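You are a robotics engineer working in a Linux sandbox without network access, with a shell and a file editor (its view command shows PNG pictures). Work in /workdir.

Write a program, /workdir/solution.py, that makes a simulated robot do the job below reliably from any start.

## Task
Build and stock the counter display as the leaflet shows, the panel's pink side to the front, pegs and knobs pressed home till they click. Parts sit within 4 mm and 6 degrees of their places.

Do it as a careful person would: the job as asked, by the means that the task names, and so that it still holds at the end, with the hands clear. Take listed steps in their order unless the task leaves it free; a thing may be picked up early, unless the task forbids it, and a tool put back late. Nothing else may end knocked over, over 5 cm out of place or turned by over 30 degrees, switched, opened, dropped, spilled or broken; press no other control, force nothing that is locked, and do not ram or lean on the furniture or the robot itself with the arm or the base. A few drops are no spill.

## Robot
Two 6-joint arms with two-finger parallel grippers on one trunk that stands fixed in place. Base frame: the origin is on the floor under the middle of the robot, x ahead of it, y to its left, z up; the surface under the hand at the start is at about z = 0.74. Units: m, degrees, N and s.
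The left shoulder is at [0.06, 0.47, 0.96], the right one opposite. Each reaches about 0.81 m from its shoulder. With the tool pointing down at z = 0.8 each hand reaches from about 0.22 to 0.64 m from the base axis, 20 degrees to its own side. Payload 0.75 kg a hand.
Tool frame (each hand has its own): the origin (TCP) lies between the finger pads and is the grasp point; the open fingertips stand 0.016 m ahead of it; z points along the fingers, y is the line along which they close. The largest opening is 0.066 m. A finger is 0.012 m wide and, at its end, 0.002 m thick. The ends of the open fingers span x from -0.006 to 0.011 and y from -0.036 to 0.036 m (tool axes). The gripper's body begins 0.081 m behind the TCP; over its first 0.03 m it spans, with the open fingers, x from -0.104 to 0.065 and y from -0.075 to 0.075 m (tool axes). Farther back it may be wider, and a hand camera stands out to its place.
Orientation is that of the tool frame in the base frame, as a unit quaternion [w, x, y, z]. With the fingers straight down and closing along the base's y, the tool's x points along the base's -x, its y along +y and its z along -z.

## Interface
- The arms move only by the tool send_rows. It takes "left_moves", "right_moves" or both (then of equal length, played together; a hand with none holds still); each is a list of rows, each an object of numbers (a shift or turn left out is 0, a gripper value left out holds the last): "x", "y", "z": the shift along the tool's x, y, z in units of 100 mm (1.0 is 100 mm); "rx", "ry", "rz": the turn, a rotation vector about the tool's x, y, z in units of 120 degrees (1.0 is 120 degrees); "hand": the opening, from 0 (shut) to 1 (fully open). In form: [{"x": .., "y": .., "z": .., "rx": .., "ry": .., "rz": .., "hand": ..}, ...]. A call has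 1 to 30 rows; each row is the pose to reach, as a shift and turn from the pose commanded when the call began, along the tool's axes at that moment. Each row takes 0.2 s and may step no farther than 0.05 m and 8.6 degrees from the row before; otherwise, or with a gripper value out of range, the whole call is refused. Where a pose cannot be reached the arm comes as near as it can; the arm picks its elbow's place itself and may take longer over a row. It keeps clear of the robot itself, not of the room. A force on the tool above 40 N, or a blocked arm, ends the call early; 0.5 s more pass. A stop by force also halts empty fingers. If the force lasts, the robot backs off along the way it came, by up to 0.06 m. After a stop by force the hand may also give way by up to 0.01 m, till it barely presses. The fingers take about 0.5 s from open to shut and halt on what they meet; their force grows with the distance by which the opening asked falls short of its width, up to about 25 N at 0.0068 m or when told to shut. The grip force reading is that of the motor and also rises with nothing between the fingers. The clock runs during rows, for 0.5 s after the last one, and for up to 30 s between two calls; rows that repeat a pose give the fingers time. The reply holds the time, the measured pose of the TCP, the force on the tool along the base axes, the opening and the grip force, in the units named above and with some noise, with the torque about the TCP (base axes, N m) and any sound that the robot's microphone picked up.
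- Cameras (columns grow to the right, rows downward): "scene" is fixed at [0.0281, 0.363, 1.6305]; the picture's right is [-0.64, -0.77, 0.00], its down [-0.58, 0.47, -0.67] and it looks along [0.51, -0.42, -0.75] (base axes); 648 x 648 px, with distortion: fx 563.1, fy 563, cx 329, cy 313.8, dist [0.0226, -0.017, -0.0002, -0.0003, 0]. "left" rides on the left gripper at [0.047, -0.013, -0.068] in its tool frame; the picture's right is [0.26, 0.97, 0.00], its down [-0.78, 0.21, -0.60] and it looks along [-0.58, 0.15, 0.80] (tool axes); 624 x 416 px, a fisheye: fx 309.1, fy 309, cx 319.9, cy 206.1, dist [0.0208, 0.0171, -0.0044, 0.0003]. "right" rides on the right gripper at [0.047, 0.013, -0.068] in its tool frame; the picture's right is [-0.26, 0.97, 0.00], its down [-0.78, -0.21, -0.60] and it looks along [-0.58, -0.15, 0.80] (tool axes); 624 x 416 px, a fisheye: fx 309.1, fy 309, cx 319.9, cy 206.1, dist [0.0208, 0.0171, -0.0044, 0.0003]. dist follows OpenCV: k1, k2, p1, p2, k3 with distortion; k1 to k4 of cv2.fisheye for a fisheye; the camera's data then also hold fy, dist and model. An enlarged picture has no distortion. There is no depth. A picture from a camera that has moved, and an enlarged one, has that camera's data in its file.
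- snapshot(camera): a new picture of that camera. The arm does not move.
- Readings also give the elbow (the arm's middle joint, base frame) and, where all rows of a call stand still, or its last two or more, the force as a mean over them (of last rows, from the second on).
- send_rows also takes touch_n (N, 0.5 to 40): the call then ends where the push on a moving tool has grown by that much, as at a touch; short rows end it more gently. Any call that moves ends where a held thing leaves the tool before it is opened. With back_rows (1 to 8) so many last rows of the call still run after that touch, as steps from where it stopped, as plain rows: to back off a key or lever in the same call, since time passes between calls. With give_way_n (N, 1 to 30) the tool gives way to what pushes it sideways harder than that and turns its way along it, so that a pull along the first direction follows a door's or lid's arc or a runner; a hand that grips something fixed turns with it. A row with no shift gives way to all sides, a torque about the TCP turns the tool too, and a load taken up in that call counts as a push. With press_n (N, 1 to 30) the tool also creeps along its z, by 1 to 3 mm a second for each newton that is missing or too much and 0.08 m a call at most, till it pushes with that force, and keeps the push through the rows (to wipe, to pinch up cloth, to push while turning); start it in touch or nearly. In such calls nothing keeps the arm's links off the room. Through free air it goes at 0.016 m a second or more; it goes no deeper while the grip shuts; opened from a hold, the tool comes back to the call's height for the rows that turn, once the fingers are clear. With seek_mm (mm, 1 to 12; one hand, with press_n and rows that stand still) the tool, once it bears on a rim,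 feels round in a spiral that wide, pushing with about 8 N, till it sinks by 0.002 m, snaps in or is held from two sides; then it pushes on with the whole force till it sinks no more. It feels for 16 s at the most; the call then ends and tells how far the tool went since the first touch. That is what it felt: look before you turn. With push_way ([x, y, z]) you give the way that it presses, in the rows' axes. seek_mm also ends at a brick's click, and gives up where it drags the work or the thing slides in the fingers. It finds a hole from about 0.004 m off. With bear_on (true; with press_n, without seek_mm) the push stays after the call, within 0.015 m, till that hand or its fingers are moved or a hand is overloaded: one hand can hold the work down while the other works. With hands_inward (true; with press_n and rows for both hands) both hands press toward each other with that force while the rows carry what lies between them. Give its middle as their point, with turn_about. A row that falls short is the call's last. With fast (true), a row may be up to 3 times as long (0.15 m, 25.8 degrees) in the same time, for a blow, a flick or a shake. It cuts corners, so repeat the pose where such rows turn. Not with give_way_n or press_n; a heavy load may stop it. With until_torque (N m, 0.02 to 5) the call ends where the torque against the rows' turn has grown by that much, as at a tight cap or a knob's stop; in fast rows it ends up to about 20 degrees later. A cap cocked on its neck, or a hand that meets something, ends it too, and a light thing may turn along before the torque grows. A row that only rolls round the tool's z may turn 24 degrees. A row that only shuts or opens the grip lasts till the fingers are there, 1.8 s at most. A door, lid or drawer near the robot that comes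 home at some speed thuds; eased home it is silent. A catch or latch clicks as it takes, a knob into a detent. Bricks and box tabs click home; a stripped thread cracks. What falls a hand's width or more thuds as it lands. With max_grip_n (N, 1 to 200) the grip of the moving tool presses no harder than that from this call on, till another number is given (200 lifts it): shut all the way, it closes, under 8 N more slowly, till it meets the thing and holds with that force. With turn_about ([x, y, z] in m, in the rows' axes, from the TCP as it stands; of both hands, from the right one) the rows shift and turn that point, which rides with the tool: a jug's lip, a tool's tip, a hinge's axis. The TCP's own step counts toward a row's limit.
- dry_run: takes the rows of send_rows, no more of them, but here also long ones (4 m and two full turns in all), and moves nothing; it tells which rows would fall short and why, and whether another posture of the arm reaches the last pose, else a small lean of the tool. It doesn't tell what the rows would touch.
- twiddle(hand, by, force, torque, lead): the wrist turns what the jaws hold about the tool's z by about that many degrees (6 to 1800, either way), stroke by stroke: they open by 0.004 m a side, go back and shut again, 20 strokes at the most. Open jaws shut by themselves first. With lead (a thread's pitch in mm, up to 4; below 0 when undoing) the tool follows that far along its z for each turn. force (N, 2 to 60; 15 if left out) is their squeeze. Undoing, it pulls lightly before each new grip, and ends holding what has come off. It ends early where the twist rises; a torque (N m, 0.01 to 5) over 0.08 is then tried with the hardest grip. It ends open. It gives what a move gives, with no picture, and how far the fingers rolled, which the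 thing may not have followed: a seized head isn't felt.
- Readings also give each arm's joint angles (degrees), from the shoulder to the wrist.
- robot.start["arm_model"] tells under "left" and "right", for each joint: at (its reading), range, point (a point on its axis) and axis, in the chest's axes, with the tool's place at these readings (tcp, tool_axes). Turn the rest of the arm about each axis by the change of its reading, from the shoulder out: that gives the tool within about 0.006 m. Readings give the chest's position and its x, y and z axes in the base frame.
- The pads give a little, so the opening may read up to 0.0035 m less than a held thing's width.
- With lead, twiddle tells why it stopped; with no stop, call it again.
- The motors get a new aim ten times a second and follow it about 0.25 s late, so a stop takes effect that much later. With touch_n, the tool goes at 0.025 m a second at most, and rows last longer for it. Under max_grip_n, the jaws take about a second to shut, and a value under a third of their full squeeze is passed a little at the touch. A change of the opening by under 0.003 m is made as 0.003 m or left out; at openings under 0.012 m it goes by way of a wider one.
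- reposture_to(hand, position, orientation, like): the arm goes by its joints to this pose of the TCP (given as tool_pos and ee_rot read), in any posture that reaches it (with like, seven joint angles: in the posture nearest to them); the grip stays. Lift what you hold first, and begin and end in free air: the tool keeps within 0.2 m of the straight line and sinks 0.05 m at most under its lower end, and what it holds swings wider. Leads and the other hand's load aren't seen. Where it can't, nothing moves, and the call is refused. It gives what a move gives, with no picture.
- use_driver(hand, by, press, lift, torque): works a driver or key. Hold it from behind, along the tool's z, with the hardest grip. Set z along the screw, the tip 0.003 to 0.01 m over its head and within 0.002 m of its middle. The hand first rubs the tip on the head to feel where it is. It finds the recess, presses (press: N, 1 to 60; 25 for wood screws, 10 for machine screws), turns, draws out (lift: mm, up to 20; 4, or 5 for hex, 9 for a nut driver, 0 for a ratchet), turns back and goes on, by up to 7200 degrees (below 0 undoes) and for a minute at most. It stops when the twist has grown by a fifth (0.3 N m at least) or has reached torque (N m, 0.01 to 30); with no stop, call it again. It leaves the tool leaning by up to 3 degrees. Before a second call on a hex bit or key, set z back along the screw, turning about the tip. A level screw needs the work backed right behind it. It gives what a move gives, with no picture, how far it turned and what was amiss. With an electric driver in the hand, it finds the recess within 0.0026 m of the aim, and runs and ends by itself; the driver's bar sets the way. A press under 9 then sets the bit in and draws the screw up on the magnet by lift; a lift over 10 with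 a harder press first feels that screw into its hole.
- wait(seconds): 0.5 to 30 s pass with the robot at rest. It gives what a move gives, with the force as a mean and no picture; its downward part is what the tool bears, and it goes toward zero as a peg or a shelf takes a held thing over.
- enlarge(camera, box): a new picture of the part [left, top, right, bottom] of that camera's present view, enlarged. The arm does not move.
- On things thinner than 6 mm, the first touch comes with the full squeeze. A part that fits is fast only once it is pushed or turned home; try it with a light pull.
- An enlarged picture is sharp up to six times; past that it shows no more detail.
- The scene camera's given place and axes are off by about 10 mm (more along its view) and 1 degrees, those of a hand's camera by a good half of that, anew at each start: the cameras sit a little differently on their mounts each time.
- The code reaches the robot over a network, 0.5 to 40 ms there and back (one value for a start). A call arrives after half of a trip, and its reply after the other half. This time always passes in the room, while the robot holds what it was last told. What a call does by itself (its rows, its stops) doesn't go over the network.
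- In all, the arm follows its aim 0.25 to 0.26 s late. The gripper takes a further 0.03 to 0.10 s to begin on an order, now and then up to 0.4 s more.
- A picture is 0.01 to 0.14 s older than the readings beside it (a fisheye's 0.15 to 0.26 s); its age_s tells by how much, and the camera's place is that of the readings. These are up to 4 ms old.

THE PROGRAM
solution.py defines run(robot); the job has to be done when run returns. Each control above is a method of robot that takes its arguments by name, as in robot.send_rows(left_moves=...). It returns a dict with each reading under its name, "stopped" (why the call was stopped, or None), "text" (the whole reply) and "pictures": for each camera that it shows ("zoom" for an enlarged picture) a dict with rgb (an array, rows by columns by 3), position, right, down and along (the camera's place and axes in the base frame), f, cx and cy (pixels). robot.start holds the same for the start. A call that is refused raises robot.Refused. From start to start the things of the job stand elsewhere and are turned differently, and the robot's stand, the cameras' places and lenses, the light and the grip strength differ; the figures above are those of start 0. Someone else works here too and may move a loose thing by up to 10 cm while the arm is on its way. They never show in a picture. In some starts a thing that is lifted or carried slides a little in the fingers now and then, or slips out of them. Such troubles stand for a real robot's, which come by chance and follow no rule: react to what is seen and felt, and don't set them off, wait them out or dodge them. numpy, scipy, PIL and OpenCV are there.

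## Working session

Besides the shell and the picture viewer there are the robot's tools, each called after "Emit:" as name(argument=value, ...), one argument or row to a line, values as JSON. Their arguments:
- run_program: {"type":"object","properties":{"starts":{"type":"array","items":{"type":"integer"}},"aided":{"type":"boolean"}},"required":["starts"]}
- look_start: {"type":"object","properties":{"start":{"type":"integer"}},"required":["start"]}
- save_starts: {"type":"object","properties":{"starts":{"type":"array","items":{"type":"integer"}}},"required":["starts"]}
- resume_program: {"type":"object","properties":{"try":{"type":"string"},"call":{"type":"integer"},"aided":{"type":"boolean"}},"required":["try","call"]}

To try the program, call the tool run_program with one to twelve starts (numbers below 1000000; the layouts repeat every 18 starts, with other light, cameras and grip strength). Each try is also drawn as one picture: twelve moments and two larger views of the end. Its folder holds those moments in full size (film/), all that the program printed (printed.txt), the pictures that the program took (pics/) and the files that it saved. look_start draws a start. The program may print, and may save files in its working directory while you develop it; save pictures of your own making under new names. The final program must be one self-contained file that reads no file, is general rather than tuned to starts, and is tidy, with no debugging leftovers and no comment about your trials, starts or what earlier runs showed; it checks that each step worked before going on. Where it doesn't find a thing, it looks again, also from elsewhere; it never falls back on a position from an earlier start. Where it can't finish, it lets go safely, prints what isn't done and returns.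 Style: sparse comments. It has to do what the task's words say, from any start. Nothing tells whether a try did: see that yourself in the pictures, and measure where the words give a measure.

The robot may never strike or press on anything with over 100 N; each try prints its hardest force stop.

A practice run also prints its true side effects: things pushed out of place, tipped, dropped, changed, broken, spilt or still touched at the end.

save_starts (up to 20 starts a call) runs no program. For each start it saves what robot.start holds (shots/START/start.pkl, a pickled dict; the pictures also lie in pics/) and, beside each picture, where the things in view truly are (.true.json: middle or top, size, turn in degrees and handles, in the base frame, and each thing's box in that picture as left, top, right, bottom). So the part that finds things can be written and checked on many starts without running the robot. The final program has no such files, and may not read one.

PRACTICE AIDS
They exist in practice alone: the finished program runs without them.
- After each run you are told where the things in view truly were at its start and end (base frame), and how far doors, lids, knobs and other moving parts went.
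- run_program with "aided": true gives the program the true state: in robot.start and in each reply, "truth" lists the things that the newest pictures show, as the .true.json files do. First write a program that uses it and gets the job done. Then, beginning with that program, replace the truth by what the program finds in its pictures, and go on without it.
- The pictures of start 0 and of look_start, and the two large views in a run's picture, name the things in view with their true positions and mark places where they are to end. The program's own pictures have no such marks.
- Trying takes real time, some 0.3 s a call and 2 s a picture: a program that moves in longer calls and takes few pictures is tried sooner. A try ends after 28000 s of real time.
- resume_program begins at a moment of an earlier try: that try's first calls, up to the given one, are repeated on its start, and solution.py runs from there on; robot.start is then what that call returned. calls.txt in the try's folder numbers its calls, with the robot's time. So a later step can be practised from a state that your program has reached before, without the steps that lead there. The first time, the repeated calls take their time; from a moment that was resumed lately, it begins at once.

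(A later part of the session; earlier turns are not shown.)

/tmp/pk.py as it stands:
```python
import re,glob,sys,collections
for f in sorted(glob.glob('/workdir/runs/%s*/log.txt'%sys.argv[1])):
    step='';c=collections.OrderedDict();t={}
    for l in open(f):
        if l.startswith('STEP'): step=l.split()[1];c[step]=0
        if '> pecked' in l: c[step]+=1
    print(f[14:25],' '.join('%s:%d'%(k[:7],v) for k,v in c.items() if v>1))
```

Emit:
run_program(
  starts=[73,74,77,79,84,85,86,87,88,89,90,91],
)

```text
start 73: the program ran to its end; ended at 1877 s after 1096 calls; force stops 6, the hardest at 40 N; side effects: none; picture: runs/073_start73/film.png
truly, at the start (base frame, m): display base middle [0.576, -0.11, 0.757], turned -88.0 degrees; grooved post middle [0.555, 0.28, 0.854], turned -180.0 degrees; grooved post middle [0.555, 0.21, 0.854], turned -180.0 degrees; pink peg panel middle [0.746, 0.2, 0.81], turned -90.0 degrees; header sign middle [0.695, 0.2, 0.769], turned -90.0 degrees; red hair tie card middle [0.625, -0.442, 0.784], turned -90.0 degrees; yellow hair tie card middle [0.565, -0.358, 0.784], turned -90.0 degrees; blue hair tie card middle [0.625, -0.358, 0.784], turned -90.0 degrees; purple hair tie card middle [0.565, -0.442, 0.784], turned -90.0 degrees; black elastics tub middle [0.281, -0.275, 0.761], turned -179.0 degrees; orange elastics tub middle [0.363, -0.17, 0.761], turned -69.0 degrees; green elastics tub middle [0.403, -0.005, 0.761], turned -31.0 degrees; pink post knob middle [0.475, 0.348, 0.754], turned -40.0 degrees; pink post knob middle [0.522, 0.101, 0.752], turned 23.0 degrees; display peg middle [0.466, -0.331, 0.761], turned -90.0 degrees; display peg middle [0.466, -0.377, 0.761], turned -90.0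 degrees
truly, at the end (base frame, m): display base middle [0.342, 0.008, 0.757], turned -88.0 degrees; grooved post middle [0.384, 0.151, 0.859], turned -89.0 degrees; grooved post middle [0.394, -0.132, 0.858], turned 92.0 degrees; pink peg panel middle [0.389, 0.01, 0.84], turned -88.0 degrees; header sign middle [0.389, 0.01, 0.931], turned -88.0 degrees; red hair tie card middle [0.359, 0.102, 0.858], turned -86.0 degrees; yellow hair tie card middle [0.362, 0.039, 0.857], turned -86.0 degrees; blue hair tie card middle [0.365, -0.023, 0.858], turned -87.0 degrees; purple hair tie card middle [0.366, -0.084, 0.857], turned -86.0 degrees; black elastics tub middle [0.299, 0.083, 0.783], turned -47.0 degrees; orange elastics tub middle [0.302, 0.007, 0.783], turned 62.0 degrees; green elastics tub middle [0.303, -0.068, 0.783], turned 43.0 degrees; pink post knob middle [0.384, 0.154, 0.973], turned 65.0 degrees; pink post knob middle [0.394, -0.135, 0.973], turned -70.0 degrees; display peg middle [0.361, 0.102, 0.888], turned -87.0 degrees; display peg middle [0.363, 0.04, 0.887], turned -87.0 degrees
True

start 74: the program ran to its end; ended at 340 s after 121 calls; force stops 0; side effects: none; picture: runs/073_start74/film.png
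truly, at the start (base frame, m): display base middle [0.587, -0.096, 0.757], turned 92.0 degrees; grooved post middle [0.555, 0.28, 0.854], turned -180.0 degrees; grooved post middle [0.555, 0.21, 0.854], turned -180.0 degrees; pink peg panel middle [0.746, 0.2, 0.81], turned -90.0 degrees; header sign middle [0.695, 0.2, 0.769], turned -90.0 degrees; red hair tie card middle [0.625, -0.442, 0.784], turned -90.0 degrees; yellow hair tie card middle [0.565, -0.358, 0.784], turned -90.0 degrees; blue hair tie card middle [0.625, -0.358, 0.784], turned -90.0 degrees; purple hair tie card middle [0.565, -0.442, 0.784], turned -90.0 degrees; black elastics tub middle [0.367, -0.21, 0.761], turned 113.0 degrees; orange elastics tub middle [0.333, -0.005, 0.761], turned -173.0 degrees; green elastics tub middle [0.455, 0.006, 0.761], turned -105.0 degrees; pink post knob middle [0.461, 0.35, 0.752], turned -140.0 degrees; pink post knob middle [0.457, 0.2, 0.76], turned -107.0 degrees; display peg middle [0.466, -0.331, 0.761], turned -90.0 degrees; display peg middle [0.466, -0.377, 0.761], turned -90.0 degrees
truly, at the end (base frame, m): display base middle [0.587, -0.096, 0.757], turned 92.0 degrees; grooved post middle [0.555, 0.28, 0.854], turned -180.0 degrees; grooved post middle [0.555, 0.21, 0.854], turned -180.0 degrees; pink peg panel middle [0.746, 0.2, 0.81], turned -90.0 degrees; header sign middle [0.695, 0.2, 0.769], turned -90.0 degrees; red hair tie card middle [0.625, -0.442, 0.784], turned -90.0 degrees; yellow hair tie card middle [0.565, -0.358, 0.784], turned -90.0 degrees; blue hair tie card middle [0.625, -0.358, 0.784], turned -90.0 degrees; purple hair tie card middle [0.565, -0.442, 0.784], turned -90.0 degrees; black elastics tub middle [0.4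, -0.299, 0.761], turned 116.0 degrees; orange elastics tub middle [0.341, 0.254, 0.761], turned -78.0 degrees; green elastics tub middle [0.261, 0.274, 0.761], turned 87.0 degrees; pink post knob middle [0.461, 0.35, 0.752], turned -140.0 degrees; pink post knob middle [0.381, 0.334, 0.752], turned -64.0 degrees; display peg middle [0.466, -0.331, 0.761], turned -90.0 degrees; display peg middle [0.466, -0.377, 0.761], turned -90.0 degrees
FAILED placingthebase lib.Trouble: given up after 5 tries
False

start 77: the program ran to its end; ended at 1794 s after 1095 calls; force stops 7, the hardest at 40 N; side effects: show knob is still touched; picture: runs/073_start77/film.png
truly, at the start (base frame, m): display base middle [0.585, -0.051, 0.757], turned -91.0 degrees; grooved post middle [0.555, 0.28, 0.854], turned -180.0 degrees; grooved post middle [0.555, 0.21, 0.854], turned -180.0 degrees; pink peg panel middle [0.746, 0.2, 0.81], turned -90.0 degrees; header sign middle [0.695, 0.2, 0.769], turned -90.0 degrees; red hair tie card middle [0.625, -0.442, 0.784], turned -90.0 degrees; yellow hair tie card middle [0.565, -0.358, 0.784], turned -90.0 degrees; blue hair tie card middle [0.625, -0.358, 0.784], turned -90.0 degrees; purple hair tie card middle [0.565, -0.442, 0.784], turned -90.0 degrees; black elastics tub middle [0.337, 0.014, 0.761], turned 135.0 degrees; orange elastics tub middle [0.682, -0.354, 0.761], turned 120.0 degrees; green elastics tub middle [0.339, 0.194, 0.761], turned 75.0 degrees; pink post knob middle [0.444, 0.238, 0.76], turned 45.0 degrees; pink post knob middle [0.416, 0.014, 0.752], turned 173.0 degrees; display peg middle [0.466, -0.331, 0.761], turned -90.0 degrees; display peg middle [0.466, -0.377, 0.761], turned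 -90.0 degrees
truly, at the end (base frame, m): display base middle [0.325, 0.033, 0.757], turned -91.0 degrees; grooved post middle [0.377, 0.175, 0.859], turned -91.0 degrees; grooved post middle [0.376, -0.117, 0.863], turned 89.0 degrees; pink peg panel middle [0.376, 0.034, 0.84], turned -90.0 degrees; header sign middle [0.379, 0.034, 0.931], turned -90.0 degrees; red hair tie card middle [0.352, 0.127, 0.859], turned -88.0 degrees; yellow hair tie card middle [0.349, 0.065, 0.858], turned -90.0 degrees; blue hair tie card middle [0.349, 0.003, 0.859], turned -90.0 degrees; purple hair tie card middle [0.349, -0.059, 0.859], turned -89.0 degrees; black elastics tub middle [0.3, 0.358, 0.761], turned -153.0 degrees; orange elastics tub middle [0.682, -0.354, 0.761], turned 120.0 degrees; green elastics tub middle [0.339, 0.257, 0.761], turned -129.0 degrees; pink post knob middle [0.381, 0.178, 0.973], turned 33.0 degrees; pink post knob middle [0.383, -0.128, 0.977], turned -144.0 degrees; display peg middle [0.354, 0.127, 0.889], turned -92.0 degrees; display peg middle [0.353, 0.065, 0.888], turned -91.0 degrees
FAILED rightknob lib.Trouble: given up after 5 tries
False

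start 79: the program ran to its end; ended at 1836 s after 1049 calls; force stops 0; side effects: none; picture: runs/073_start79/film.png
truly, at the start (base frame, m): display base middle [0.593, -0.124, 0.757], turned -93.0 degrees; grooved post middle [0.555, 0.28, 0.854], turned -180.0 degrees; grooved post middle [0.555, 0.21, 0.854], turned -180.0 degrees; pink peg panel middle [0.746, 0.2, 0.81], turned -90.0 degrees; header sign middle [0.695, 0.2, 0.769], turned -90.0 degrees; red hair tie card middle [0.625, -0.442, 0.784], turned -90.0 degrees; yellow hair tie card middle [0.565, -0.358, 0.784], turned -90.0 degrees; blue hair tie card middle [0.625, -0.358, 0.784], turned -90.0 degrees; purple hair tie card middle [0.565, -0.442, 0.784], turned -90.0 degrees; black elastics tub middle [0.414, -0.186, 0.761], turned -135.0 degrees; orange elastics tub middle [0.426, -0.077, 0.761], turned 47.0 degrees; green elastics tub middle [0.57, 0.105, 0.761], turned 68.0 degrees; pink post knob middle [0.457, 0.252, 0.76], turned -91.0 degrees; pink post knob middle [0.457, 0.198, 0.76], turned -93.0 degrees; display peg middle [0.466, -0.331, 0.761], turned -90.0 degrees; display peg middle [0.466, -0.377, 0.761], turned -90.0 degrees
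truly, at the end (base frame, m): display base middle [0.339, 0.01, 0.757], turned -88.0 degrees; grooved post middle [0.382, 0.154, 0.859], turned -88.0 degrees; grooved post middle [0.391, -0.13, 0.858], turned 92.0 degrees; pink peg panel middle [0.386, 0.013, 0.84], turned -88.0 degrees; header sign middle [0.386, 0.012, 0.931], turned -88.0 degrees; red hair tie card middle [0.356, 0.106, 0.857], turned -87.0 degrees; yellow hair tie card middle [0.358, 0.044, 0.857], turned -89.0 degrees; blue hair tie card middle [0.36, -0.018, 0.857], turned -88.0 degrees; purple hair tie card middle [0.364, -0.08, 0.858], turned -87.0 degrees; black elastics tub middle [0.296, 0.085, 0.783], turned 58.0 degrees; orange elastics tub middle [0.299, 0.009, 0.783], turned -121.0 degrees; green elastics tub middle [0.302, -0.068, 0.783], turned 80.0 degrees; pink post knob middle [0.382, 0.157, 0.973], turned -97.0 degrees; pink post knob middle [0.392, -0.133, 0.973], turned -66.0 degrees; display peg middle [0.358, 0.105, 0.887], turned -87.0 degrees; display peg middle [0.36, 0.044, 0.887], turned -87.0 degrees
True

start 84: the program ran to its end; ended at 1767 s after 937 calls; force stops 0; side effects: none; picture: runs/073_start84/film.png
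truly, at the start (base frame, m): display base middle [0.605, -0.123, 0.757], turned -84.0 degrees; grooved post middle [0.555, 0.28, 0.854], turned -180.0 degrees; grooved post middle [0.555, 0.21, 0.854], turned -180.0 degrees; pink peg panel middle [0.746, 0.2, 0.81], turned -90.0 degrees; header sign middle [0.695, 0.2, 0.769], turned -90.0 degrees; red hair tie card middle [0.625, -0.442, 0.784], turned -90.0 degrees; yellow hair tie card middle [0.565, -0.358, 0.784], turned -90.0 degrees; blue hair tie card middle [0.625, -0.358, 0.784], turned -90.0 degrees; purple hair tie card middle [0.565, -0.442, 0.784], turned -90.0 degrees; black elastics tub middle [0.421, -0.162, 0.761], turned 88.0 degrees; orange elastics tub middle [0.455, -0.254, 0.761], turned -89.0 degrees; green elastics tub middle [0.296, -0.088, 0.761], turned -178.0 degrees; pink post knob middle [0.348, 0.211, 0.752], turned 81.0 degrees; pink post knob middle [0.459, 0.196, 0.76], turned -94.0 degrees; display peg middle [0.466, -0.331, 0.761], turned -90.0 degrees; display peg middle [0.466, -0.377, 0.761], turned -90.0 degrees
truly, at the end (base frame, m): display base middle [0.346, 0.001, 0.757], turned -90.0 degrees; grooved post middle [0.392, 0.144, 0.859], turned -89.0 degrees; grooved post middle [0.395, -0.141, 0.859], turned 91.0 degrees; pink peg panel middle [0.393, 0.003, 0.84], turned -89.0 degrees; header sign middle [0.393, -0.001, 0.931], turned -89.0 degrees; red hair tie card middle [0.366, 0.096, 0.857], turned -88.0 degrees; yellow hair tie card middle [0.366, 0.034, 0.857], turned -89.0 degrees; blue hair tie card middle [0.367, -0.028, 0.857], turned -89.0 degrees; purple hair tie card middle [0.368, -0.091, 0.857], turned -89.0 degrees; black elastics tub middle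 [0.305, 0.075, 0.783], turned 166.0 degrees; orange elastics tub middle [0.306, 0.001, 0.783], turned 57.0 degrees; green elastics tub middle [0.306, -0.074, 0.783], turned 54.0 degrees; pink post knob middle [0.392, 0.147, 0.973], turned -108.0 degrees; pink post knob middle [0.395, -0.145, 0.973], turned -25.0 degrees; display peg middle [0.367, 0.096, 0.888], turned -88.0 degrees; display peg middle [0.368, 0.034, 0.887], turned -89.0 degrees
True

start 85: the program ran to its end; ended at 1620 s after 891 calls; force stops 0; side effects: none; picture: runs/073_start85/film.png
truly, at the start (base frame, m): display base middle [0.547, -0.081, 0.757], turned -74.0 degrees; grooved post middle [0.555, 0.28, 0.854], turned -180.0 degrees; grooved post middle [0.555, 0.21, 0.854], turned -180.0 degrees; pink peg panel middle [0.746, 0.2, 0.81], turned -90.0 degrees; header sign middle [0.695, 0.2, 0.769], turned -90.0 degrees; red hair tie card middle [0.625, -0.442, 0.784], turned -90.0 degrees; yellow hair tie card middle [0.565, -0.358, 0.784], turned -90.0 degrees; blue hair tie card middle [0.625, -0.358, 0.784], turned -90.0 degrees; purple hair tie card middle [0.565, -0.442, 0.784], turned -90.0 degrees; black elastics tub middle [0.348, -0.373, 0.761], turned 83.0 degrees; orange elastics tub middle [0.344, -0.209, 0.761], turned -3.0 degrees; green elastics tub middle [0.358, -0.065, 0.761], turned -90.0 degrees; pink post knob middle [0.378, 0.301, 0.752], turned -71.0 degrees; pink post knob middle [0.443, 0.202, 0.76], turned 103.0 degrees; display peg middle [0.466, -0.331, 0.761], turned -90.0 degrees; display peg middle [0.466, -0.377, 0.761], turned -90.0 degrees
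truly, at the end (base frame, m): display base middle [0.342, 0.006, 0.757], turned -89.0 degrees; grooved post middle [0.386, 0.15, 0.859], turned -89.0 degrees; grooved post middle [0.393, -0.134, 0.858], turned 92.0 degrees; pink peg panel middle [0.389, 0.009, 0.84], turned -89.0 degrees; header sign middle [0.389, 0.009, 0.931], turned -89.0 degrees; red hair tie card middle [0.359, 0.101, 0.857], turned -86.0 degrees; yellow hair tie card middle [0.362, 0.04, 0.858], turned -86.0 degrees; blue hair tie card middle [0.364, -0.022, 0.858], turned -87.0 degrees; purple hair tie card middle [0.365, -0.085, 0.856], turned -88.0 degrees; black elastics tub middle [0.3, 0.082, 0.783], turned 156.0 degrees; orange elastics tub middle [0.301, 0.006, 0.783], turned -117.0 degrees; green elastics tub middle [0.302, -0.069, 0.783], turned 101.0 degrees; pink post knob middle [0.386, 0.153, 0.973], turned -22.0 degrees; pink post knob middle [0.393, -0.137, 0.973], turned 175.0 degrees; display peg middle [0.362, 0.102, 0.887], turned -87.0 degrees; display peg middle [0.364, 0.04, 0.888], turned -88.0 degrees
True

start 86: the program ran to its end; ended at 1641 s after 937 calls; force stops 1, the hardest at 40 N; side effects: none; picture: runs/073_start86/film.png
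truly, at the start (base frame, m): display base middle [0.579, -0.111, 0.757], turned -82.0 degrees; grooved post middle [0.555, 0.28, 0.854], turned -180.0 degrees; grooved post middle [0.555, 0.21, 0.854], turned -180.0 degrees; pink peg panel middle [0.746, 0.2, 0.81], turned -90.0 degrees; header sign middle [0.695, 0.2, 0.769], turned -90.0 degrees; red hair tie card middle [0.625, -0.442, 0.784], turned -90.0 degrees; yellow hair tie card middle [0.565, -0.358, 0.784], turned -90.0 degrees; blue hair tie card middle [0.625, -0.358, 0.784], turned -90.0 degrees; purple hair tie card middle [0.565, -0.442, 0.784], turned -90.0 degrees; black elastics tub middle [0.321, -0.28, 0.761], turned 92.0 degrees; orange elastics tub middle [0.714, -0.351, 0.761], turned -6.0 degrees; green elastics tub middle [0.338, 0.09, 0.761], turned 44.0 degrees; pink post knob middle [0.466, 0.296, 0.755], turned -70.0 degrees; pink post knob middle [0.589, 0.118, 0.752], turned 162.0 degrees; display peg middle [0.466, -0.331, 0.761], turned -90.0 degrees; display peg middle [0.466, -0.377, 0.761], turned -90.0 degrees
truly, at the end (base frame, m): display base middle [0.338, 0.013, 0.757], turned -88.0 degrees; grooved post middle [0.38, 0.157, 0.859], turned -88.0 degrees; grooved post middle [0.392, -0.127, 0.858], turned 92.0 degrees; pink peg panel middle [0.386, 0.017, 0.84], turned -88.0 degrees; header sign middle [0.385, 0.016, 0.931], turned -88.0 degrees; red hair tie card middle [0.354, 0.108, 0.857], turned -86.0 degrees; yellow hair tie card middle [0.357, 0.047, 0.857], turned -86.0 degrees; blue hair tie card middle [0.362, -0.015, 0.857], turned -86.0 degrees; purple hair tie card middle [0.363, -0.077, 0.857], turned -86.0 degrees; black elastics tub middle [0.294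, 0.086, 0.783], turned 165.0 degrees; orange elastics tub middle [0.298, 0.013, 0.783], turned 26.0 degrees; green elastics tub middle [0.3, -0.064, 0.783], turned -164.0 degrees; pink post knob middle [0.38, 0.16, 0.973], turned 128.0 degrees; pink post knob middle [0.392, -0.13, 0.973], turned -58.0 degrees; display peg middle [0.357, 0.108, 0.887], turned -85.0 degrees; display peg middle [0.359, 0.047, 0.887], turned -87.0 degrees
True

start 87: the program ran to its end; ended at 1726 s after 1024 calls; force stops 3, the hardest at 40 N; side effects: none; picture: runs/073_start87/film.png
truly, at the start (base frame, m): display base middle [0.585, -0.077, 0.757], turned -89.0 degrees; grooved post middle [0.555, 0.28, 0.854], turned -180.0 degrees; grooved post middle [0.555, 0.21, 0.854], turned -180.0 degrees; pink peg panel middle [0.746, 0.2, 0.81], turned -90.0 degrees; header sign middle [0.695, 0.2, 0.769], turned -90.0 degrees; red hair tie card middle [0.625, -0.442, 0.784], turned -90.0 degrees; yellow hair tie card middle [0.565, -0.358, 0.784], turned -90.0 degrees; blue hair tie card middle [0.625, -0.358, 0.784], turned -90.0 degrees; purple hair tie card middle [0.565, -0.442, 0.784], turned -90.0 degrees; black elastics tub middle [0.37, 0.037, 0.761], turned -49.0 degrees; orange elastics tub middle [0.366, -0.358, 0.761], turned 14.0 degrees; green elastics tub middle [0.373, -0.049, 0.761], turned 169.0 degrees; pink post knob middle [0.45, 0.326, 0.752], turned 81.0 degrees; pink post knob middle [0.443, 0.246, 0.76], turned -62.0 degrees; display peg middle [0.466, -0.331, 0.761], turned -90.0 degrees; display peg middle [0.466, -0.377, 0.761], turned -90.0 degrees
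truly, at the end (base frame, m): display base middle [0.326, 0.008, 0.757], turned -91.0 degrees; grooved post middle [0.375, 0.149, 0.859], turned -90.0 degrees; grooved post middle [0.373, -0.135, 0.858], turned 89.0 degrees; pink peg panel middle [0.374, 0.009, 0.84], turned -90.0 degrees; header sign middle [0.374, 0.007, 0.931], turned -91.0 degrees; red hair tie card middle [0.347, 0.102, 0.858], turned -88.0 degrees; yellow hair tie card middle [0.348, 0.04, 0.857], turned -90.0 degrees; blue hair tie card middle [0.347, -0.022, 0.858], turned -89.0 degrees; purple hair tie card middle [0.346, -0.084, 0.857], turned -90.0 degrees; black elastics tub middle [0.287, 0.083, 0.783], turned -159.0 degrees; orange elastics tub middle [0.285, 0.007, 0.783], turned 43.0 degrees; green elastics tub middle [0.285, -0.067, 0.783], turned -41.0 degrees; pink post knob middle [0.375, 0.152, 0.973], turned 50.0 degrees; pink post knob middle [0.373, -0.138, 0.973], turned -40.0 degrees; display peg middle [0.35, 0.102, 0.888], turned -90.0 degrees; display peg middle [0.349, 0.04, 0.887], turned -85.0 degrees
True

start 88: the program ran to its end; ended at 1655 s after 950 calls; force stops 3, the hardest at 40 N; side effects: none; picture: runs/073_start88/film.png
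truly, at the start (base frame, m): display base middle [0.557, -0.015, 0.757], turned -89.0 degrees; grooved post middle [0.555, 0.33, 0.854], turned -180.0 degrees; grooved post middle [0.555, 0.26, 0.854], turned -180.0 degrees; pink peg panel middle [0.746, 0.25, 0.81], turned -90.0 degrees; header sign middle [0.695, 0.25, 0.769], turned -90.0 degrees; red hair tie card middle [0.625, -0.392, 0.784], turned -90.0 degrees; yellow hair tie card middle [0.565, -0.308, 0.784], turned -90.0 degrees; blue hair tie card middle [0.625, -0.308, 0.784], turned -90.0 degrees; purple hair tie card middle [0.565, -0.392, 0.784], turned -90.0 degrees; black elastics tub middle [0.428, 0.071, 0.761], turned -54.0 degrees; orange elastics tub middle [0.351, 0.001, 0.761], turned 4.0 degrees; green elastics tub middle [0.345, -0.297, 0.761], turned -42.0 degrees; pink post knob middle [0.446, 0.381, 0.752], turned -178.0 degrees; pink post knob middle [0.456, 0.18, 0.752], turned -132.0 degrees; display peg middle [0.466, -0.281, 0.761], turned -90.0 degrees; display peg middle [0.466, -0.327, 0.761], turned -90.0 degrees
truly, at the end (base frame, m): display base middle [0.339, 0.012, 0.757], turned -88.0 degrees; grooved post middle [0.381, 0.156, 0.859], turned -88.0 degrees; grooved post middle [0.393, -0.128, 0.858], turned 92.0 degrees; pink peg panel middle [0.387, 0.013, 0.84], turned -88.0 degrees; header sign middle [0.387, 0.013, 0.931], turned -88.0 degrees; red hair tie card middle [0.357, 0.105, 0.858], turned -86.0 degrees; yellow hair tie card middle [0.358, 0.043, 0.857], turned -86.0 degrees; blue hair tie card middle [0.362, -0.019, 0.857], turned -86.0 degrees; purple hair tie card middle [0.364, -0.081, 0.857], turned -87.0 degrees; black elastics tub middle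 [0.296, 0.085, 0.783], turned 157.0 degrees; orange elastics tub middle [0.3, 0.01, 0.783], turned -84.0 degrees; green elastics tub middle [0.302, -0.063, 0.783], turned 10.0 degrees; pink post knob middle [0.381, 0.159, 0.973], turned -176.0 degrees; pink post knob middle [0.393, -0.131, 0.973], turned -133.0 degrees; display peg middle [0.358, 0.105, 0.888], turned -86.0 degrees; display peg middle [0.36, 0.043, 0.887], turned -86.0 degrees
True

start 89: the program ran to its end; ended at 1675 s after 926 calls; force stops 3, the hardest at 40 N; side effects: none; picture: runs/073_start89/film.png
truly, at the start (base frame, m): display base middle [0.581, -0.085, 0.757], turned -90.0 degrees; grooved post middle [0.555, 0.28, 0.854], turned -180.0 degrees; grooved post middle [0.555, 0.21, 0.854], turned -180.0 degrees; pink peg panel middle [0.746, 0.2, 0.81], turned -90.0 degrees; header sign middle [0.695, 0.2, 0.769], turned -90.0 degrees; red hair tie card middle [0.625, -0.442, 0.784], turned -90.0 degrees; yellow hair tie card middle [0.565, -0.358, 0.784], turned -90.0 degrees; blue hair tie card middle [0.625, -0.358, 0.784], turned -90.0 degrees; purple hair tie card middle [0.565, -0.442, 0.784], turned -90.0 degrees; black elastics tub middle [0.723, -0.232, 0.761], turned -128.0 degrees; orange elastics tub middle [0.36, -0.066, 0.761], turned -84.0 degrees; green elastics tub middle [0.376, 0.312, 0.761], turned 134.0 degrees; pink post knob middle [0.46, 0.248, 0.76], turned -90.0 degrees; pink post knob middle [0.444, 0.078, 0.752], turned 52.0 degrees; display peg middle [0.466, -0.331, 0.761], turned -90.0 degrees; display peg middle [0.466, -0.377, 0.761], turned -90.0 degrees
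truly, at the end (base frame, m): display base middle [0.344, 0.008, 0.757], turned -89.0 degrees; grooved post middle [0.388, 0.151, 0.859], turned -89.0 degrees; grooved post middle [0.395, -0.133, 0.858], turned 91.0 degrees; pink peg panel middle [0.392, 0.01, 0.84], turned -88.0 degrees; header sign middle [0.391, 0.009, 0.931], turned -88.0 degrees; red hair tie card middle [0.362, 0.102, 0.858], turned -87.0 degrees; yellow hair tie card middle [0.362, 0.04, 0.858], turned -88.0 degrees; blue hair tie card middle [0.366, -0.022, 0.857], turned -88.0 degrees; purple hair tie card middle [0.367, -0.084, 0.858], turned -87.0 degrees; black elastics tub middle [0.303, 0.083, 0.783], turned -98.0 degrees; orange elastics tub middle [0.305, 0.008, 0.783], turned -174.0 degrees; green elastics tub middle [0.307, -0.069, 0.783], turned 85.0 degrees; pink post knob middle [0.388, 0.154, 0.973], turned -83.0 degrees; pink post knob middle [0.395, -0.136, 0.973], turned 161.0 degrees; display peg middle [0.364, 0.102, 0.888], turned -88.0 degrees; display peg middle [0.366, 0.04, 0.888], turned -88.0 degrees
True

start 90: the program ran to its end; ended at 1304 s after 745 calls; force stops 0; side effects: show peg is still touched; picture: runs/073_start90/film.png
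truly, at the start (base frame, m): display base middle [0.605, -0.134, 0.757], turned -91.0 degrees; grooved post middle [0.555, 0.28, 0.854], turned -180.0 degrees; grooved post middle [0.555, 0.21, 0.854], turned -180.0 degrees; pink peg panel middle [0.746, 0.2, 0.81], turned -90.0 degrees; header sign middle [0.695, 0.2, 0.769], turned -90.0 degrees; red hair tie card middle [0.625, -0.442, 0.784], turned -90.0 degrees; yellow hair tie card middle [0.565, -0.358, 0.784], turned -90.0 degrees; blue hair tie card middle [0.625, -0.358, 0.784], turned -90.0 degrees; purple hair tie card middle [0.565, -0.442, 0.784], turned -90.0 degrees; black elastics tub middle [0.466, 0.053, 0.761], turned 86.0 degrees; orange elastics tub middle [0.322, -0.303, 0.761], turned 94.0 degrees; green elastics tub middle [0.43, -0.168, 0.761], turned 79.0 degrees; pink post knob middle [0.505, 0.294, 0.752], turned -87.0 degrees; pink post knob middle [0.532, 0.142, 0.754], turned 82.0 degrees; display peg middle [0.466, -0.331, 0.761], turned -90.0 degrees; display peg middle [0.466, -0.377, 0.761], turned -90.0 degrees
truly, at the end (base frame, m): display base middle [0.338, 0.019, 0.757], turned -89.0 degrees; grooved post middle [0.382, 0.163, 0.858], turned -89.0 degrees; grooved post middle [0.389, -0.122, 0.858], turned 92.0 degrees; pink peg panel middle [0.385, 0.022, 0.84], turned -89.0 degrees; header sign middle [0.695, 0.2, 0.769], turned -90.0 degrees; red hair tie card middle [0.625, -0.442, 0.784], turned -90.0 degrees; yellow hair tie card middle [0.565, -0.358, 0.784], turned -90.0 degrees; blue hair tie card middle [0.625, -0.358, 0.784], turned -90.0 degrees; purple hair tie card middle [0.565, -0.442, 0.784], turned -90.0 degrees; black elastics tub middle [0.37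, 0.266, 0.761], turned -70.0 degrees; orange elastics tub middle [0.322, -0.303, 0.761], turned 94.0 degrees; green elastics tub middle [0.262, -0.374, 0.761], turned 26.0 degrees; pink post knob middle [0.507, 0.294, 0.752], turned -96.0 degrees; pink post knob middle [0.447, 0.346, 0.752], turned 86.0 degrees; display peg middle [0.358, 0.114, 0.888], turned -88.0 degrees; display peg middle [0.352, 0.057, 0.888], turned -88.0 degrees
FAILED peg2 lib.Trouble: given up after 5 tries
False

start 91: the program ran to its end; ended at 950 s after 534 calls; force stops 1, the hardest at 40 N; side effects: show peg is still touched; picture: runs/073_start91/film.png
truly, at the start (base frame, m): display base middle [0.576, -0.11, 0.757], turned -88.0 degrees; grooved post middle [0.555, 0.28, 0.854], turned -180.0 degrees; grooved post middle [0.555, 0.21, 0.854], turned -180.0 degrees; pink peg panel middle [0.746, 0.2, 0.81], turned -90.0 degrees; header sign middle [0.695, 0.2, 0.769], turned -90.0 degrees; red hair tie card middle [0.625, -0.442, 0.784], turned -90.0 degrees; yellow hair tie card middle [0.565, -0.358, 0.784], turned -90.0 degrees; blue hair tie card middle [0.625, -0.358, 0.784], turned -90.0 degrees; purple hair tie card middle [0.565, -0.442, 0.784], turned -90.0 degrees; black elastics tub middle [0.281, -0.274, 0.761], turned -179.0 degrees; orange elastics tub middle [0.363, -0.17, 0.761], turned -69.0 degrees; green elastics tub middle [0.403, -0.005, 0.761], turned -31.0 degrees; pink post knob middle [0.474, 0.348, 0.754], turned -40.0 degrees; pink post knob middle [0.522, 0.101, 0.752], turned 23.0 degrees; display peg middle [0.466, -0.331, 0.761], turned -90.0 degrees; display peg middle [0.466, -0.377, 0.761], turned -90.0 degrees
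truly, at the end (base frame, m): display base middle [0.342, 0.009, 0.757], turned -88.0 degrees; grooved post middle [0.387, 0.155, 0.859], turned -88.0 degrees; grooved post middle [0.398, -0.131, 0.859], turned 92.0 degrees; pink peg panel middle [0.392, 0.014, 0.843], turned -88.0 degrees; header sign middle [0.695, 0.2, 0.769], turned -90.0 degrees; red hair tie card middle [0.625, -0.442, 0.784], turned -90.0 degrees; yellow hair tie card middle [0.565, -0.358, 0.784], turned -90.0 degrees; blue hair tie card middle [0.625, -0.358, 0.784], turned -90.0 degrees; purple hair tie card middle [0.565, -0.442, 0.784], turned -90.0 degrees; green elastics tub middle [0.381, 0.254, 0.761], turned -96.0 degrees; pink post knob middle [0.474, 0.348, 0.754], turned -40.0 degrees; display peg middle [0.362, 0.108, 0.887], turned -68.0 degrees; display peg middle [0.466, -0.377, 0.761], turned -90.0 degrees; display peg middle [0.466, -0.423, 0.761], turned -90.0 degrees; display peg middle [0.466, -0.468, 0.761], turned -90.0 degrees
FAILED peg1 lib.Trouble: given up after 5 tries
False
```

```bash
cd /workdir; ./st 073 2>&1 | grep -v "passed its limit" | cut -c1-200; python3 /tmp/pk.py 073 | cut -c1-200; cat l st
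```

```text
== runs/073_start73 True | STEP drawingback t=1869.5 07:46:28 calls 1096
   peg1: the peg does not click
   peg4: the peg does not click
   leftknob: the knob does not go in
== runs/073_start74 False | STEP placingthebase t=109.7 07:08:57 calls 121
   placingthebase: the black tub is not where it was
   placingthebase: no way to move the black tub
   placingthebase: no way to move the black tub
   placingthebase: no way to move the black tub
   placingthebase: no way to move the black tub
   placingthebase: lib.Trouble: given up after 5 tries
== runs/073_start77 False | STEP rightknob t=1714.9 07:45:07 calls 1095
   header: the header does not go in
   header: the header does not go in
   rightknob: the knob does not go in
   rightknob: no way to set the knob down
   rightknob: no way to set the knob down
   rightknob: no way to set the knob down
   rightknob: no way to set the knob down
   rightknob: lib.Trouble: given up after 5 tries
== runs/073_start79 True | STEP drawingback t=1827.9 07:44:33 calls 1049
   peg2: the base is not where it was
   header: the header does not go in
== runs/073_start84 True | STEP drawingback t=1760.2 07:43:50 calls 937
== runs/073_start85 True | STEP drawingback t=1612.5 07:41:28 calls 891
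== runs/073_start86 True | STEP drawingback t=1633.6 07:42:43 calls 937
== runs/073_start87 True | STEP drawingback t=1719.0 07:42:41 calls 1024
   header: the header did not come up
== runs/073_start88 True | STEP drawingback t=1647.8 07:42:37 calls 950
== runs/073_start89 True | STEP drawingback t=1667.4 07:43:22 calls 926
   blacktub: no free way for the right arm
   blacktub: no free way for the right arm
== runs/073_start90 False | STEP peg2 t=769.0 07:28:38 calls 745
   peg2: the peg does not click
   peg2: the peg does not click
   peg2: the peg does not click
   peg2: the peg does not click
   peg2: the peg does not click
   peg2: lib.Trouble: given up after 5 tries
== runs/073_start91 False | STEP peg1 t=636.2 07:23:39 calls 534
   peg1: the peg does not click
   peg1: the peg does not click
   peg1: the peg does not click
   peg1: no way to set the peg down
   peg1: the peg does not click
   peg1: lib.Trouble: given up after 5 tries
073_start73 peg1:4 peg4:2 leftkno:8
073_start74 
073_start77 leftpos:7 header:14
073_start79 peg2:4 header:8 rightkn:3 blacktu:2
073_start84 leftpos:2
073_start85 peg2:2 oranget:2
073_start86 rightpo:2 panel:2 peg4:2 header:3 rightkn:3
073_start87 rightkn:4
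073_start88 peg1:2 peg3:2 leftkno:2 rightkn:2
073_start89 rightpo:4 leftpos:2 panel:2
073_start90 leftpos:2 peg2:12
073_start91 peg1:5
#!/bin/bash
cd /workdir; ./lg $1 | grep -v "^  File\|^    [a-z~^]\|^  *[~^]\|see \|^#.*[0-9]$" | cut -c1-${2:-200}
#!/bin/bash
# st run : troubles per start
cd /workdir; for d in runs/$1*; do echo "== $d $(tail -1 $d/printed.txt | cut -c1-150) | $(grep STEP $d/log.txt | tail -1) calls $(grep -c '^#' $d/log.txt)"; grep -v "^#\|^  \|^GRASP\|^LEG\|^CHECK\|^Traceback\|^$" $d/log.txt | awk '/^STEP/{s=$2;next}{print "   " s ": " $0}' | cut -c1-140; grep "stopped\|REFUSED\|slip\|thud\|left the\|leaves" $d/log.txt | sed 's/send_rows //; s/_moves//; s/(the readings.*//' | cut -c1-210 | head -${2:-5}; done
```

```bash
cd /workdir && ./l 073_start90 170 | sed -n '/STEP peg2/,$p' | grep -v "eased\|> lift\|regarded" | head -120
```

```text
STEP peg2 t=769.0 07:28:38
GRASP peg right [0.0 -3.0 -22.9] z [0.00 -0.98 0.17] x [0.00 0.17 0.98] -0.21
  > at peg [0.5 -0.2 0.0][-0.1 0.2 0.1] [-13 26 115 2 29 157]
  > seen peg aside [0.0 -0.4 0.2] gaps [6.8] sd [0.19 0.43 0.26] tilt [0.1 -0.3 0.2]
  > pecked peg aside [0.0 0.3 -1.1] gaps [-4.3] sd [0.34 0.51 0.37] tilt [-0.1 -0.0 -0.3]
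  > seen peg aside [-0.0 0.4 -1.4] gaps [-1.0] sd [0.37 0.52 0.31] tilt [-1.5 0.8 -0.3]
  > lead [0.0 -0.2 0.2]
  > seen peg aside [0.0 0.4 -0.6] gaps [8.7] sd [0.19 0.41 0.24] tilt [1.3 -0.6 -0.1]
  > pecked peg aside [0.0 0.6 -1.3] gaps [-3.0] sd [0.33 0.47 0.35] tilt [0.0 0.3 -0.2]
  > seen peg aside [-0.0 0.6 -1.2] gaps [-1.4] sd [0.36 0.49 0.30] tilt [-0.6 0.7 -0.2]
  > lead [0.0 -0.3 0.3]
  > seen peg aside [0.0 0.1 -1.2] gaps [11.4] sd [0.19 0.41 0.24] tilt [1.1 -0.5 -0.2]
  > pecked peg aside [0.0 -1.2 -1.2] gaps [-3.6] sd [0.32 0.47 0.34] tilt [-0.0 -0.2 -0.3]
  > seen peg aside [-0.0 -1.7 -0.9] gaps [-0.4] sd [0.35 0.48 0.29] tilt [-1.6 0.5 -0.3]
  > lead [0.0 0.6 0.7]
  > seen peg aside [0.0 -0.6 -0.3] gaps [9.7] sd [0.19 0.39 0.24] tilt [0.5 -0.9 0.2]
  > pecked peg aside [-0.0 1.2 0.2] gaps [-3.4] sd [0.33 0.46 0.35] tilt [-0.2 -0.0 0.1]
  > seen peg aside [-0.0 1.4 0.3] gaps [-1.6] sd [0.35 0.47 0.28] tilt [-1.4 0.5 0.1]
  > lead [0.0 0.1 0.6]
  > seen peg aside [0.0 -0.4 0.0] gaps [10.5] sd [0.19 0.39 0.24] tilt [0.9 -0.6 -0.1]
  > pecked peg aside [0.0 -0.3 -0.4] gaps [-4.6] sd [0.29 0.44 0.32] tilt [-0.2 -0.0 -0.3]
  > seen peg aside [-0.0 -0.3 -0.2] gaps [-1.6] sd [0.34 0.45 0.28] tilt [-1.5 0.8 -0.3]
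GRASP brace [-31.0 6.4 -31.0] [0.59 -0.41 -0.70] 0.15
  > braced [0.2 -0.0 -0.6][0.0 -0.2 -0.1] [35 43 69 44 78 10]
  > press 2.0 2.0 [-0.1 1.9 -1.6] [0.0 0.1 0.2] [1 6 3] [18 -11 -4] [-3.2 -2.5 -1.0]
  > press 4.5 4.5 [-0.8 2.0 -1.8] [-0.8 0.3 0.4] [-9 -7 1] [7 -2 -1] [0.8 4.0 11.3]
  > press 7.0 7.0 [-1.2 2.2 -1.8] [-1.2 0.5 -0.2] [-9 -2 2] [14 -5 -2] [-1.1 2.0 5.8]
  > press 9.5 9.5 [-0.7 2.8 -1.6] [-0.9 1.0 -0.1] [-4 6 4] [14 -4 -2] [-7.3 -0.0 -4.0]
  > press 12.0 12.0 [-0.7 2.6 -2.0] [-0.8 1.3 0.9] [-14 -5 2] [11 -0 -2] [-1.5 4.0 6.8]
  > press 14.5 14.5 [-1.2 2.8 -2.0] [-1.2 0.9 3.7] [-19 -8 -1] [5 6 -2] [-0.4 6.4 15.6]
  > press 17.0 17.0 [-1.1 2.9 -2.1] [-1.2 0.8 3.9] [-18 -4 2] [13 2 -1] [-1.7 4.9 7.5]
  > press 19.5 19.5 [-0.6 3.4 -1.7] [-1.1 1.3 2.6] [-18 -2 3] [27 -4 -0] [-3.4 4.6 5.0]
  > press 22.0 22.0 [1.1 2.6 -1.8] [-1.9 1.0 2.9] [-24 -9 2] [23 -3 -2] [-1.2 8.3 12.5]
the peg does not click
  > seen peg aside [0.0 -3.4 0.3] gaps [5.6] sd [0.21 0.53 0.21] tilt [0.4 -0.3 -0.4]
  > pecked peg aside [-0.0 1.8 0.4] gaps [-3.2] sd [0.35 0.59 0.34] tilt [0.1 0.1 0.2]
  > seen peg aside [-0.0 1.7 0.5] gaps [-1.8] sd [0.88 0.63 0.25] tilt [-0.4 0.3 0.1]
  > lead [0.0 -0.5 -0.4]
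  > seen peg aside [-0.0 0.4 0.1] gaps [12.0] sd [0.20 0.45 0.20] tilt [0.4 -0.7 -0.1]
  > pecked peg aside [0.0 -1.0 -1.4] gaps [-3.9] sd [0.35 0.52 0.34] tilt [-0.0 -0.1 -0.1]
  > seen peg aside [0.0 -1.1 -1.0] gaps [-1.5] sd [0.39 0.55 0.21] tilt [-0.8 0.4 -0.1]
  > lead [-0.0 0.4 0.1]
  > seen peg aside [0.0 -0.1 -0.0] gaps [9.2] sd [0.19 0.44 0.19] tilt [0.8 -0.5 -0.2]
  > pecked peg aside [-0.0 1.1 1.1] gaps [-4.5] sd [0.33 0.50 0.32] tilt [0.0 -0.1 -0.1]
  > seen peg aside [0.0 1.2 1.0] gaps [-2.0] sd [0.42 0.53 0.21] tilt [-0.9 0.5 -0.2]
  > lead [0.0 -0.4 -0.1]
  > seen peg aside [-0.0 0.3 0.1] gaps [8.7] sd [0.20 0.44 0.19] tilt [1.1 -0.4 -0.3]
  > pecked peg aside [-0.0 0.3 0.7] gaps [-4.0] sd [0.31 0.48 0.30] tilt [-0.1 0.1 0.3]
  > seen peg aside [0.0 0.5 0.6] gaps [-2.0] sd [0.41 0.53 0.21] tilt [-0.8 0.6 0.5]
GRASP brace [-31.0 6.4 -31.0] [0.59 -0.41 -0.70] 0.16
  > braced [0.3 -0.7 -1.4][0.3 0.0 -0.4] [35 43 70 45 78 9]
  > press 2.0 2.0 [-0.7 2.4 0.0] [-0.6 0.5 -0.1] [-2 2 3] [18 -10 -4] [-2.0 -0.2 3.4]
  > press 4.5 4.5 [0.2 2.7 0.1] [-0.2 1.9 0.5] [-5 -1 3] [6 1 -2] [-0.7 2.6 7.0]
  > press 7.0 7.0 [0.1 2.8 -0.2] [-0.1 1.6 1.0] [-12 -6 1] [1 4 -2] [2.0 3.5 11.4]
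  > press 9.5 9.5 [0.3 2.6 -0.3] [0.1 1.6 1.2] [-19 -14 -2] [7 2 -2] [6.4 7.3 23.6]
  > press 12.0 12.0 [0.2 2.8 -0.2] [0.2 1.6 1.8] [-21 -12 -0] [12 0 -2] [6.0 6.6 21.1]
  > press 14.5 14.5 [0.4 3.0 -0.0] [0.2 1.7 2.2] [-21 -12 1] [15 -2 -2] [2.5 7.8 17.4]
  > press 17.0 17.0 [0.3 3.5 -0.2] [0.3 2.0 2.2] [-25 -16 -1] [20 -2 -2] [2.1 10.3 22.4]
  > press 19.5 19.5 [1.2 2.8 -0.2] [-0.2 2.3 2.7] [-23 -10 0] [22 -3 -1] [-0.0 8.1 17.4]
  > press 22.0 22.0 [2.4 3.6 0.8] [-1.3 2.5 3.1] [-26 -11 0] [16 2 -2] [0.8 9.8 20.6]
the peg does not click
  > seen peg aside [0.0 -2.0 -1.1] gaps [6.5] sd [0.17 0.85 0.25] tilt [1.7 0.2 -0.4]
  > pecked peg aside [-0.0 0.9 0.3] gaps [-3.2] sd [0.32 0.88 0.35] tilt [-0.1 -0.1 0.1]
  > seen peg aside [-0.0 1.0 0.5] gaps [-0.1] sd [0.29 0.86 0.26] tilt [-1.5 0.4 0.1]
GRASP brace [-31.0 6.4 -31.0] [0.59 -0.41 -0.70] 0.17
  > braced [0.2 -0.5 -1.0][-0.1 0.1 -0.0] [35 43 69 44 78 9]
  > press 2.0 2.0 [-0.0 1.7 -0.9] [-0.0 -0.0 0.2] [-6 -5 0] [16 -9 -5] [0.7 3.2 11.2]
  > press 4.5 4.5 [-0.4 1.6 -0.8] [-0.4 0.3 0.1] [-16 -21 -5] [3 1 -2] [3.7 14.2 32.3]
  > press 7.0 7.0 [-0.2 1.7 -0.9] [-0.3 0.7 -0.1] [-9 -4 0] [7 -2 -1] [-0.2 3.7 11.6]
  > press 9.5 9.5 [-0.3 2.5 -0.8] [-0.1 1.6 0.7] [-9 -2 3] [2 4 -3] [-4.3 4.2 5.0]
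  > press 12.0 12.0 [-0.1 2.3 -1.0] [0.1 1.7 0.9] [-14 -5 2] [13 -1 -2] [-1.7 4.5 7.3]
  > press 14.5 14.5 [0.5 2.3 -0.9] [0.2 2.2 1.4] [-11 4 4] [14 -2 -1] [-5.5 0.2 -0.7]
  > press 17.0 17.0 [0.6 2.3 -1.1] [0.2 2.4 1.4] [-19 -6 2] [23 -5 -3] [-2.4 6.2 9.9]
  > press 19.5 19.5 [0.8 2.2 -1.2] [0.3 2.2 2.6] [-18 0 3] [10 5 -2] [-3.6 2.7 4.6]
  > press 22.0 22.0 [1.7 1.9 -0.9] [-0.0 2.4 2.6] [-31 -21 -3] [20 -1 -1] [1.7 15.0 29.4]
the peg does not click
GRASP peg right [0.0 -3.0 -22.9] z [0.00 -0.98 0.17] x [0.00 0.17 0.98] -0.19
  > at peg [0.6 -0.6 0.0][-0.0 0.3 -0.2] [-41 28 115 -18 48 -33]
  > seen peg aside [0.0 -1.8 -1.3] gaps [7.1] sd [0.19 0.46 0.25] tilt [0.3 -0.7 -0.7]
  > pecked peg aside [0.0 -0.3 0.1] gaps [-4.2] sd [0.33 0.53 0.36] tilt [-0.2 0.4 -0.0]
  > seen peg aside [-0.0 -0.1 -0.4] gaps [-1.3] sd [0.39 0.53 0.29] tilt [-0.7 0.9 -0.5]
GRASP brace [-31.0 6.4 -31.0] [0.59 -0.41 -0.70] 0.16
  > braced [0.1 -0.5 -2.7][0.1 -0.1 -0.0] [35 43 69 44 79 10]
  > press 2.0 2.0 [-0.2 2.0 -0.3] [-0.2 -0.3 0.1] [-5 -3 2] [18 -10 -4] [1.2 2.1 8.9]
  > press 4.5 4.5 [-0.1 2.3 -0.2] [0.1 1.2 -0.7] [-12 -10 1] [4 -0 -2] [4.7 4.4 14.7]
  > press 7.0 7.0 [-0.0 2.3 -0.3] [0.1 1.4 -0.9] [-12 -5 2] [18 -8 -2] [3.4 2.5 10.9]
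  > press 9.5 9.5 [0.5 2.7 -0.2] [0.9 2.4 -0.1] [-10 -1 5] [10 1 -3] [-1.9 2.0 2.4]
  > press 12.0 12.0 [0.6 2.4 -0.6] [1.0 2.4 0.3] [-15 -5 2] [16 -2 -2] [0.6 3.4 9.7]
  > press 14.5 14.5 [0.4 2.8 -0.5] [0.9 2.6 0.5] [-12 -1 5] [17 -2 -2] [-6.6 3.2 0.5]
  > press 17.0 17.0 [0.5 2.9 -0.6] [1.0 2.6 0.8] [-21 -12 0] [15 1 -2] [-1.5 9.1 17.5]
  > press 19.5 19.5 [0.6 3.2 -0.4] [0.4 2.5 2.6] [-25 -11 2] [13 3 -3] [2.4 7.4 16.0]
  > press 22.0 22.0 [1.2 3.1 -0.1] [0.2 2.2 3.0] [-28 -15 -0] [22 -2 -2] [2.2 10.5 23.3]
the peg does not click
  > seen peg aside [0.0 -3.1 -0.4] gaps [5.2] sd [0.20 0.49 0.24] tilt [0.1 -0.7 -0.4]
  > pecked peg aside [0.0 0.1 -0.8] gaps [-2.9] sd [0.30 0.53 0.32] tilt [0.1 0.1 -0.1]
  > seen peg aside [-0.0 0.1 -0.8] gaps [-1.0] sd [0.41 0.56 0.25] tilt [-0.6 0.5 -0.1]
GRASP brace [-31.0 6.4 -31.0] [0.59 -0.41 -0.70] 0.17
  > braced [-0.1 -1.5 -1.3][0.1 -0.1 0.1] [35 43 70 44 78 9]
  > press 2.0 2.0 [-0.0 2.3 -0.3] [-0.1 0.0 0.2] [-6 -4 1] [13 -7 -4] [1.7 1.8 9.3]
  > press 4.5 4.5 [0.1 2.1 -0.3] [0.0 0.3 0.2] [-4 -2 2] [4 -0 -2] [-2.0 2.4 6.2]
  > press 7.0 7.0 [-0.0 2.4 -0.4] [-0.4 1.0 -0.4] [-6 0 4] [16 -6 -1] [-2.5 1.3 2.2]
  > press 9.5 9.5 [0.1 2.4 -0.6] [-0.5 1.2 -0.0] [-9 -1 2] [11 -2 -1] [-3.4 2.5 4.5]
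  > press 12.0 12.0 [0.4 2.9 -0.3] [0.2 2.5 0.2] [-8 4 5] [10 -0 -1] [-6.4 0.7 -3.4]
  > press 14.5 14.5 [0.5 2.7 -0.9] [0.2 2.7 0.4] [-19 -9 1] [16 -2 -2] [0.0 6.4 13.0]
  > press 17.0 17.0 [0.7 2.8 -0.9] [0.3 3.0 0.3] [-15 -0 4] [21 -4 -1] [-4.2 3.3 3.1]
  > press 19.5 19.5 [0.7 2.8 -1.1] [0.3 3.5 1.1] [-23 -10 1] [15 3 -3] [-1.2 7.1 12.2]
  > press 22.0 22.0 [1.7 2.4 -0.9] [-0.2 3.2 3.7] [-22 -6 1] [18 2 -2] [-3.8 7.3 10.9]
the peg does not click
Traceback (most recent call last):
lib.Trouble: given up after 5 tries
```

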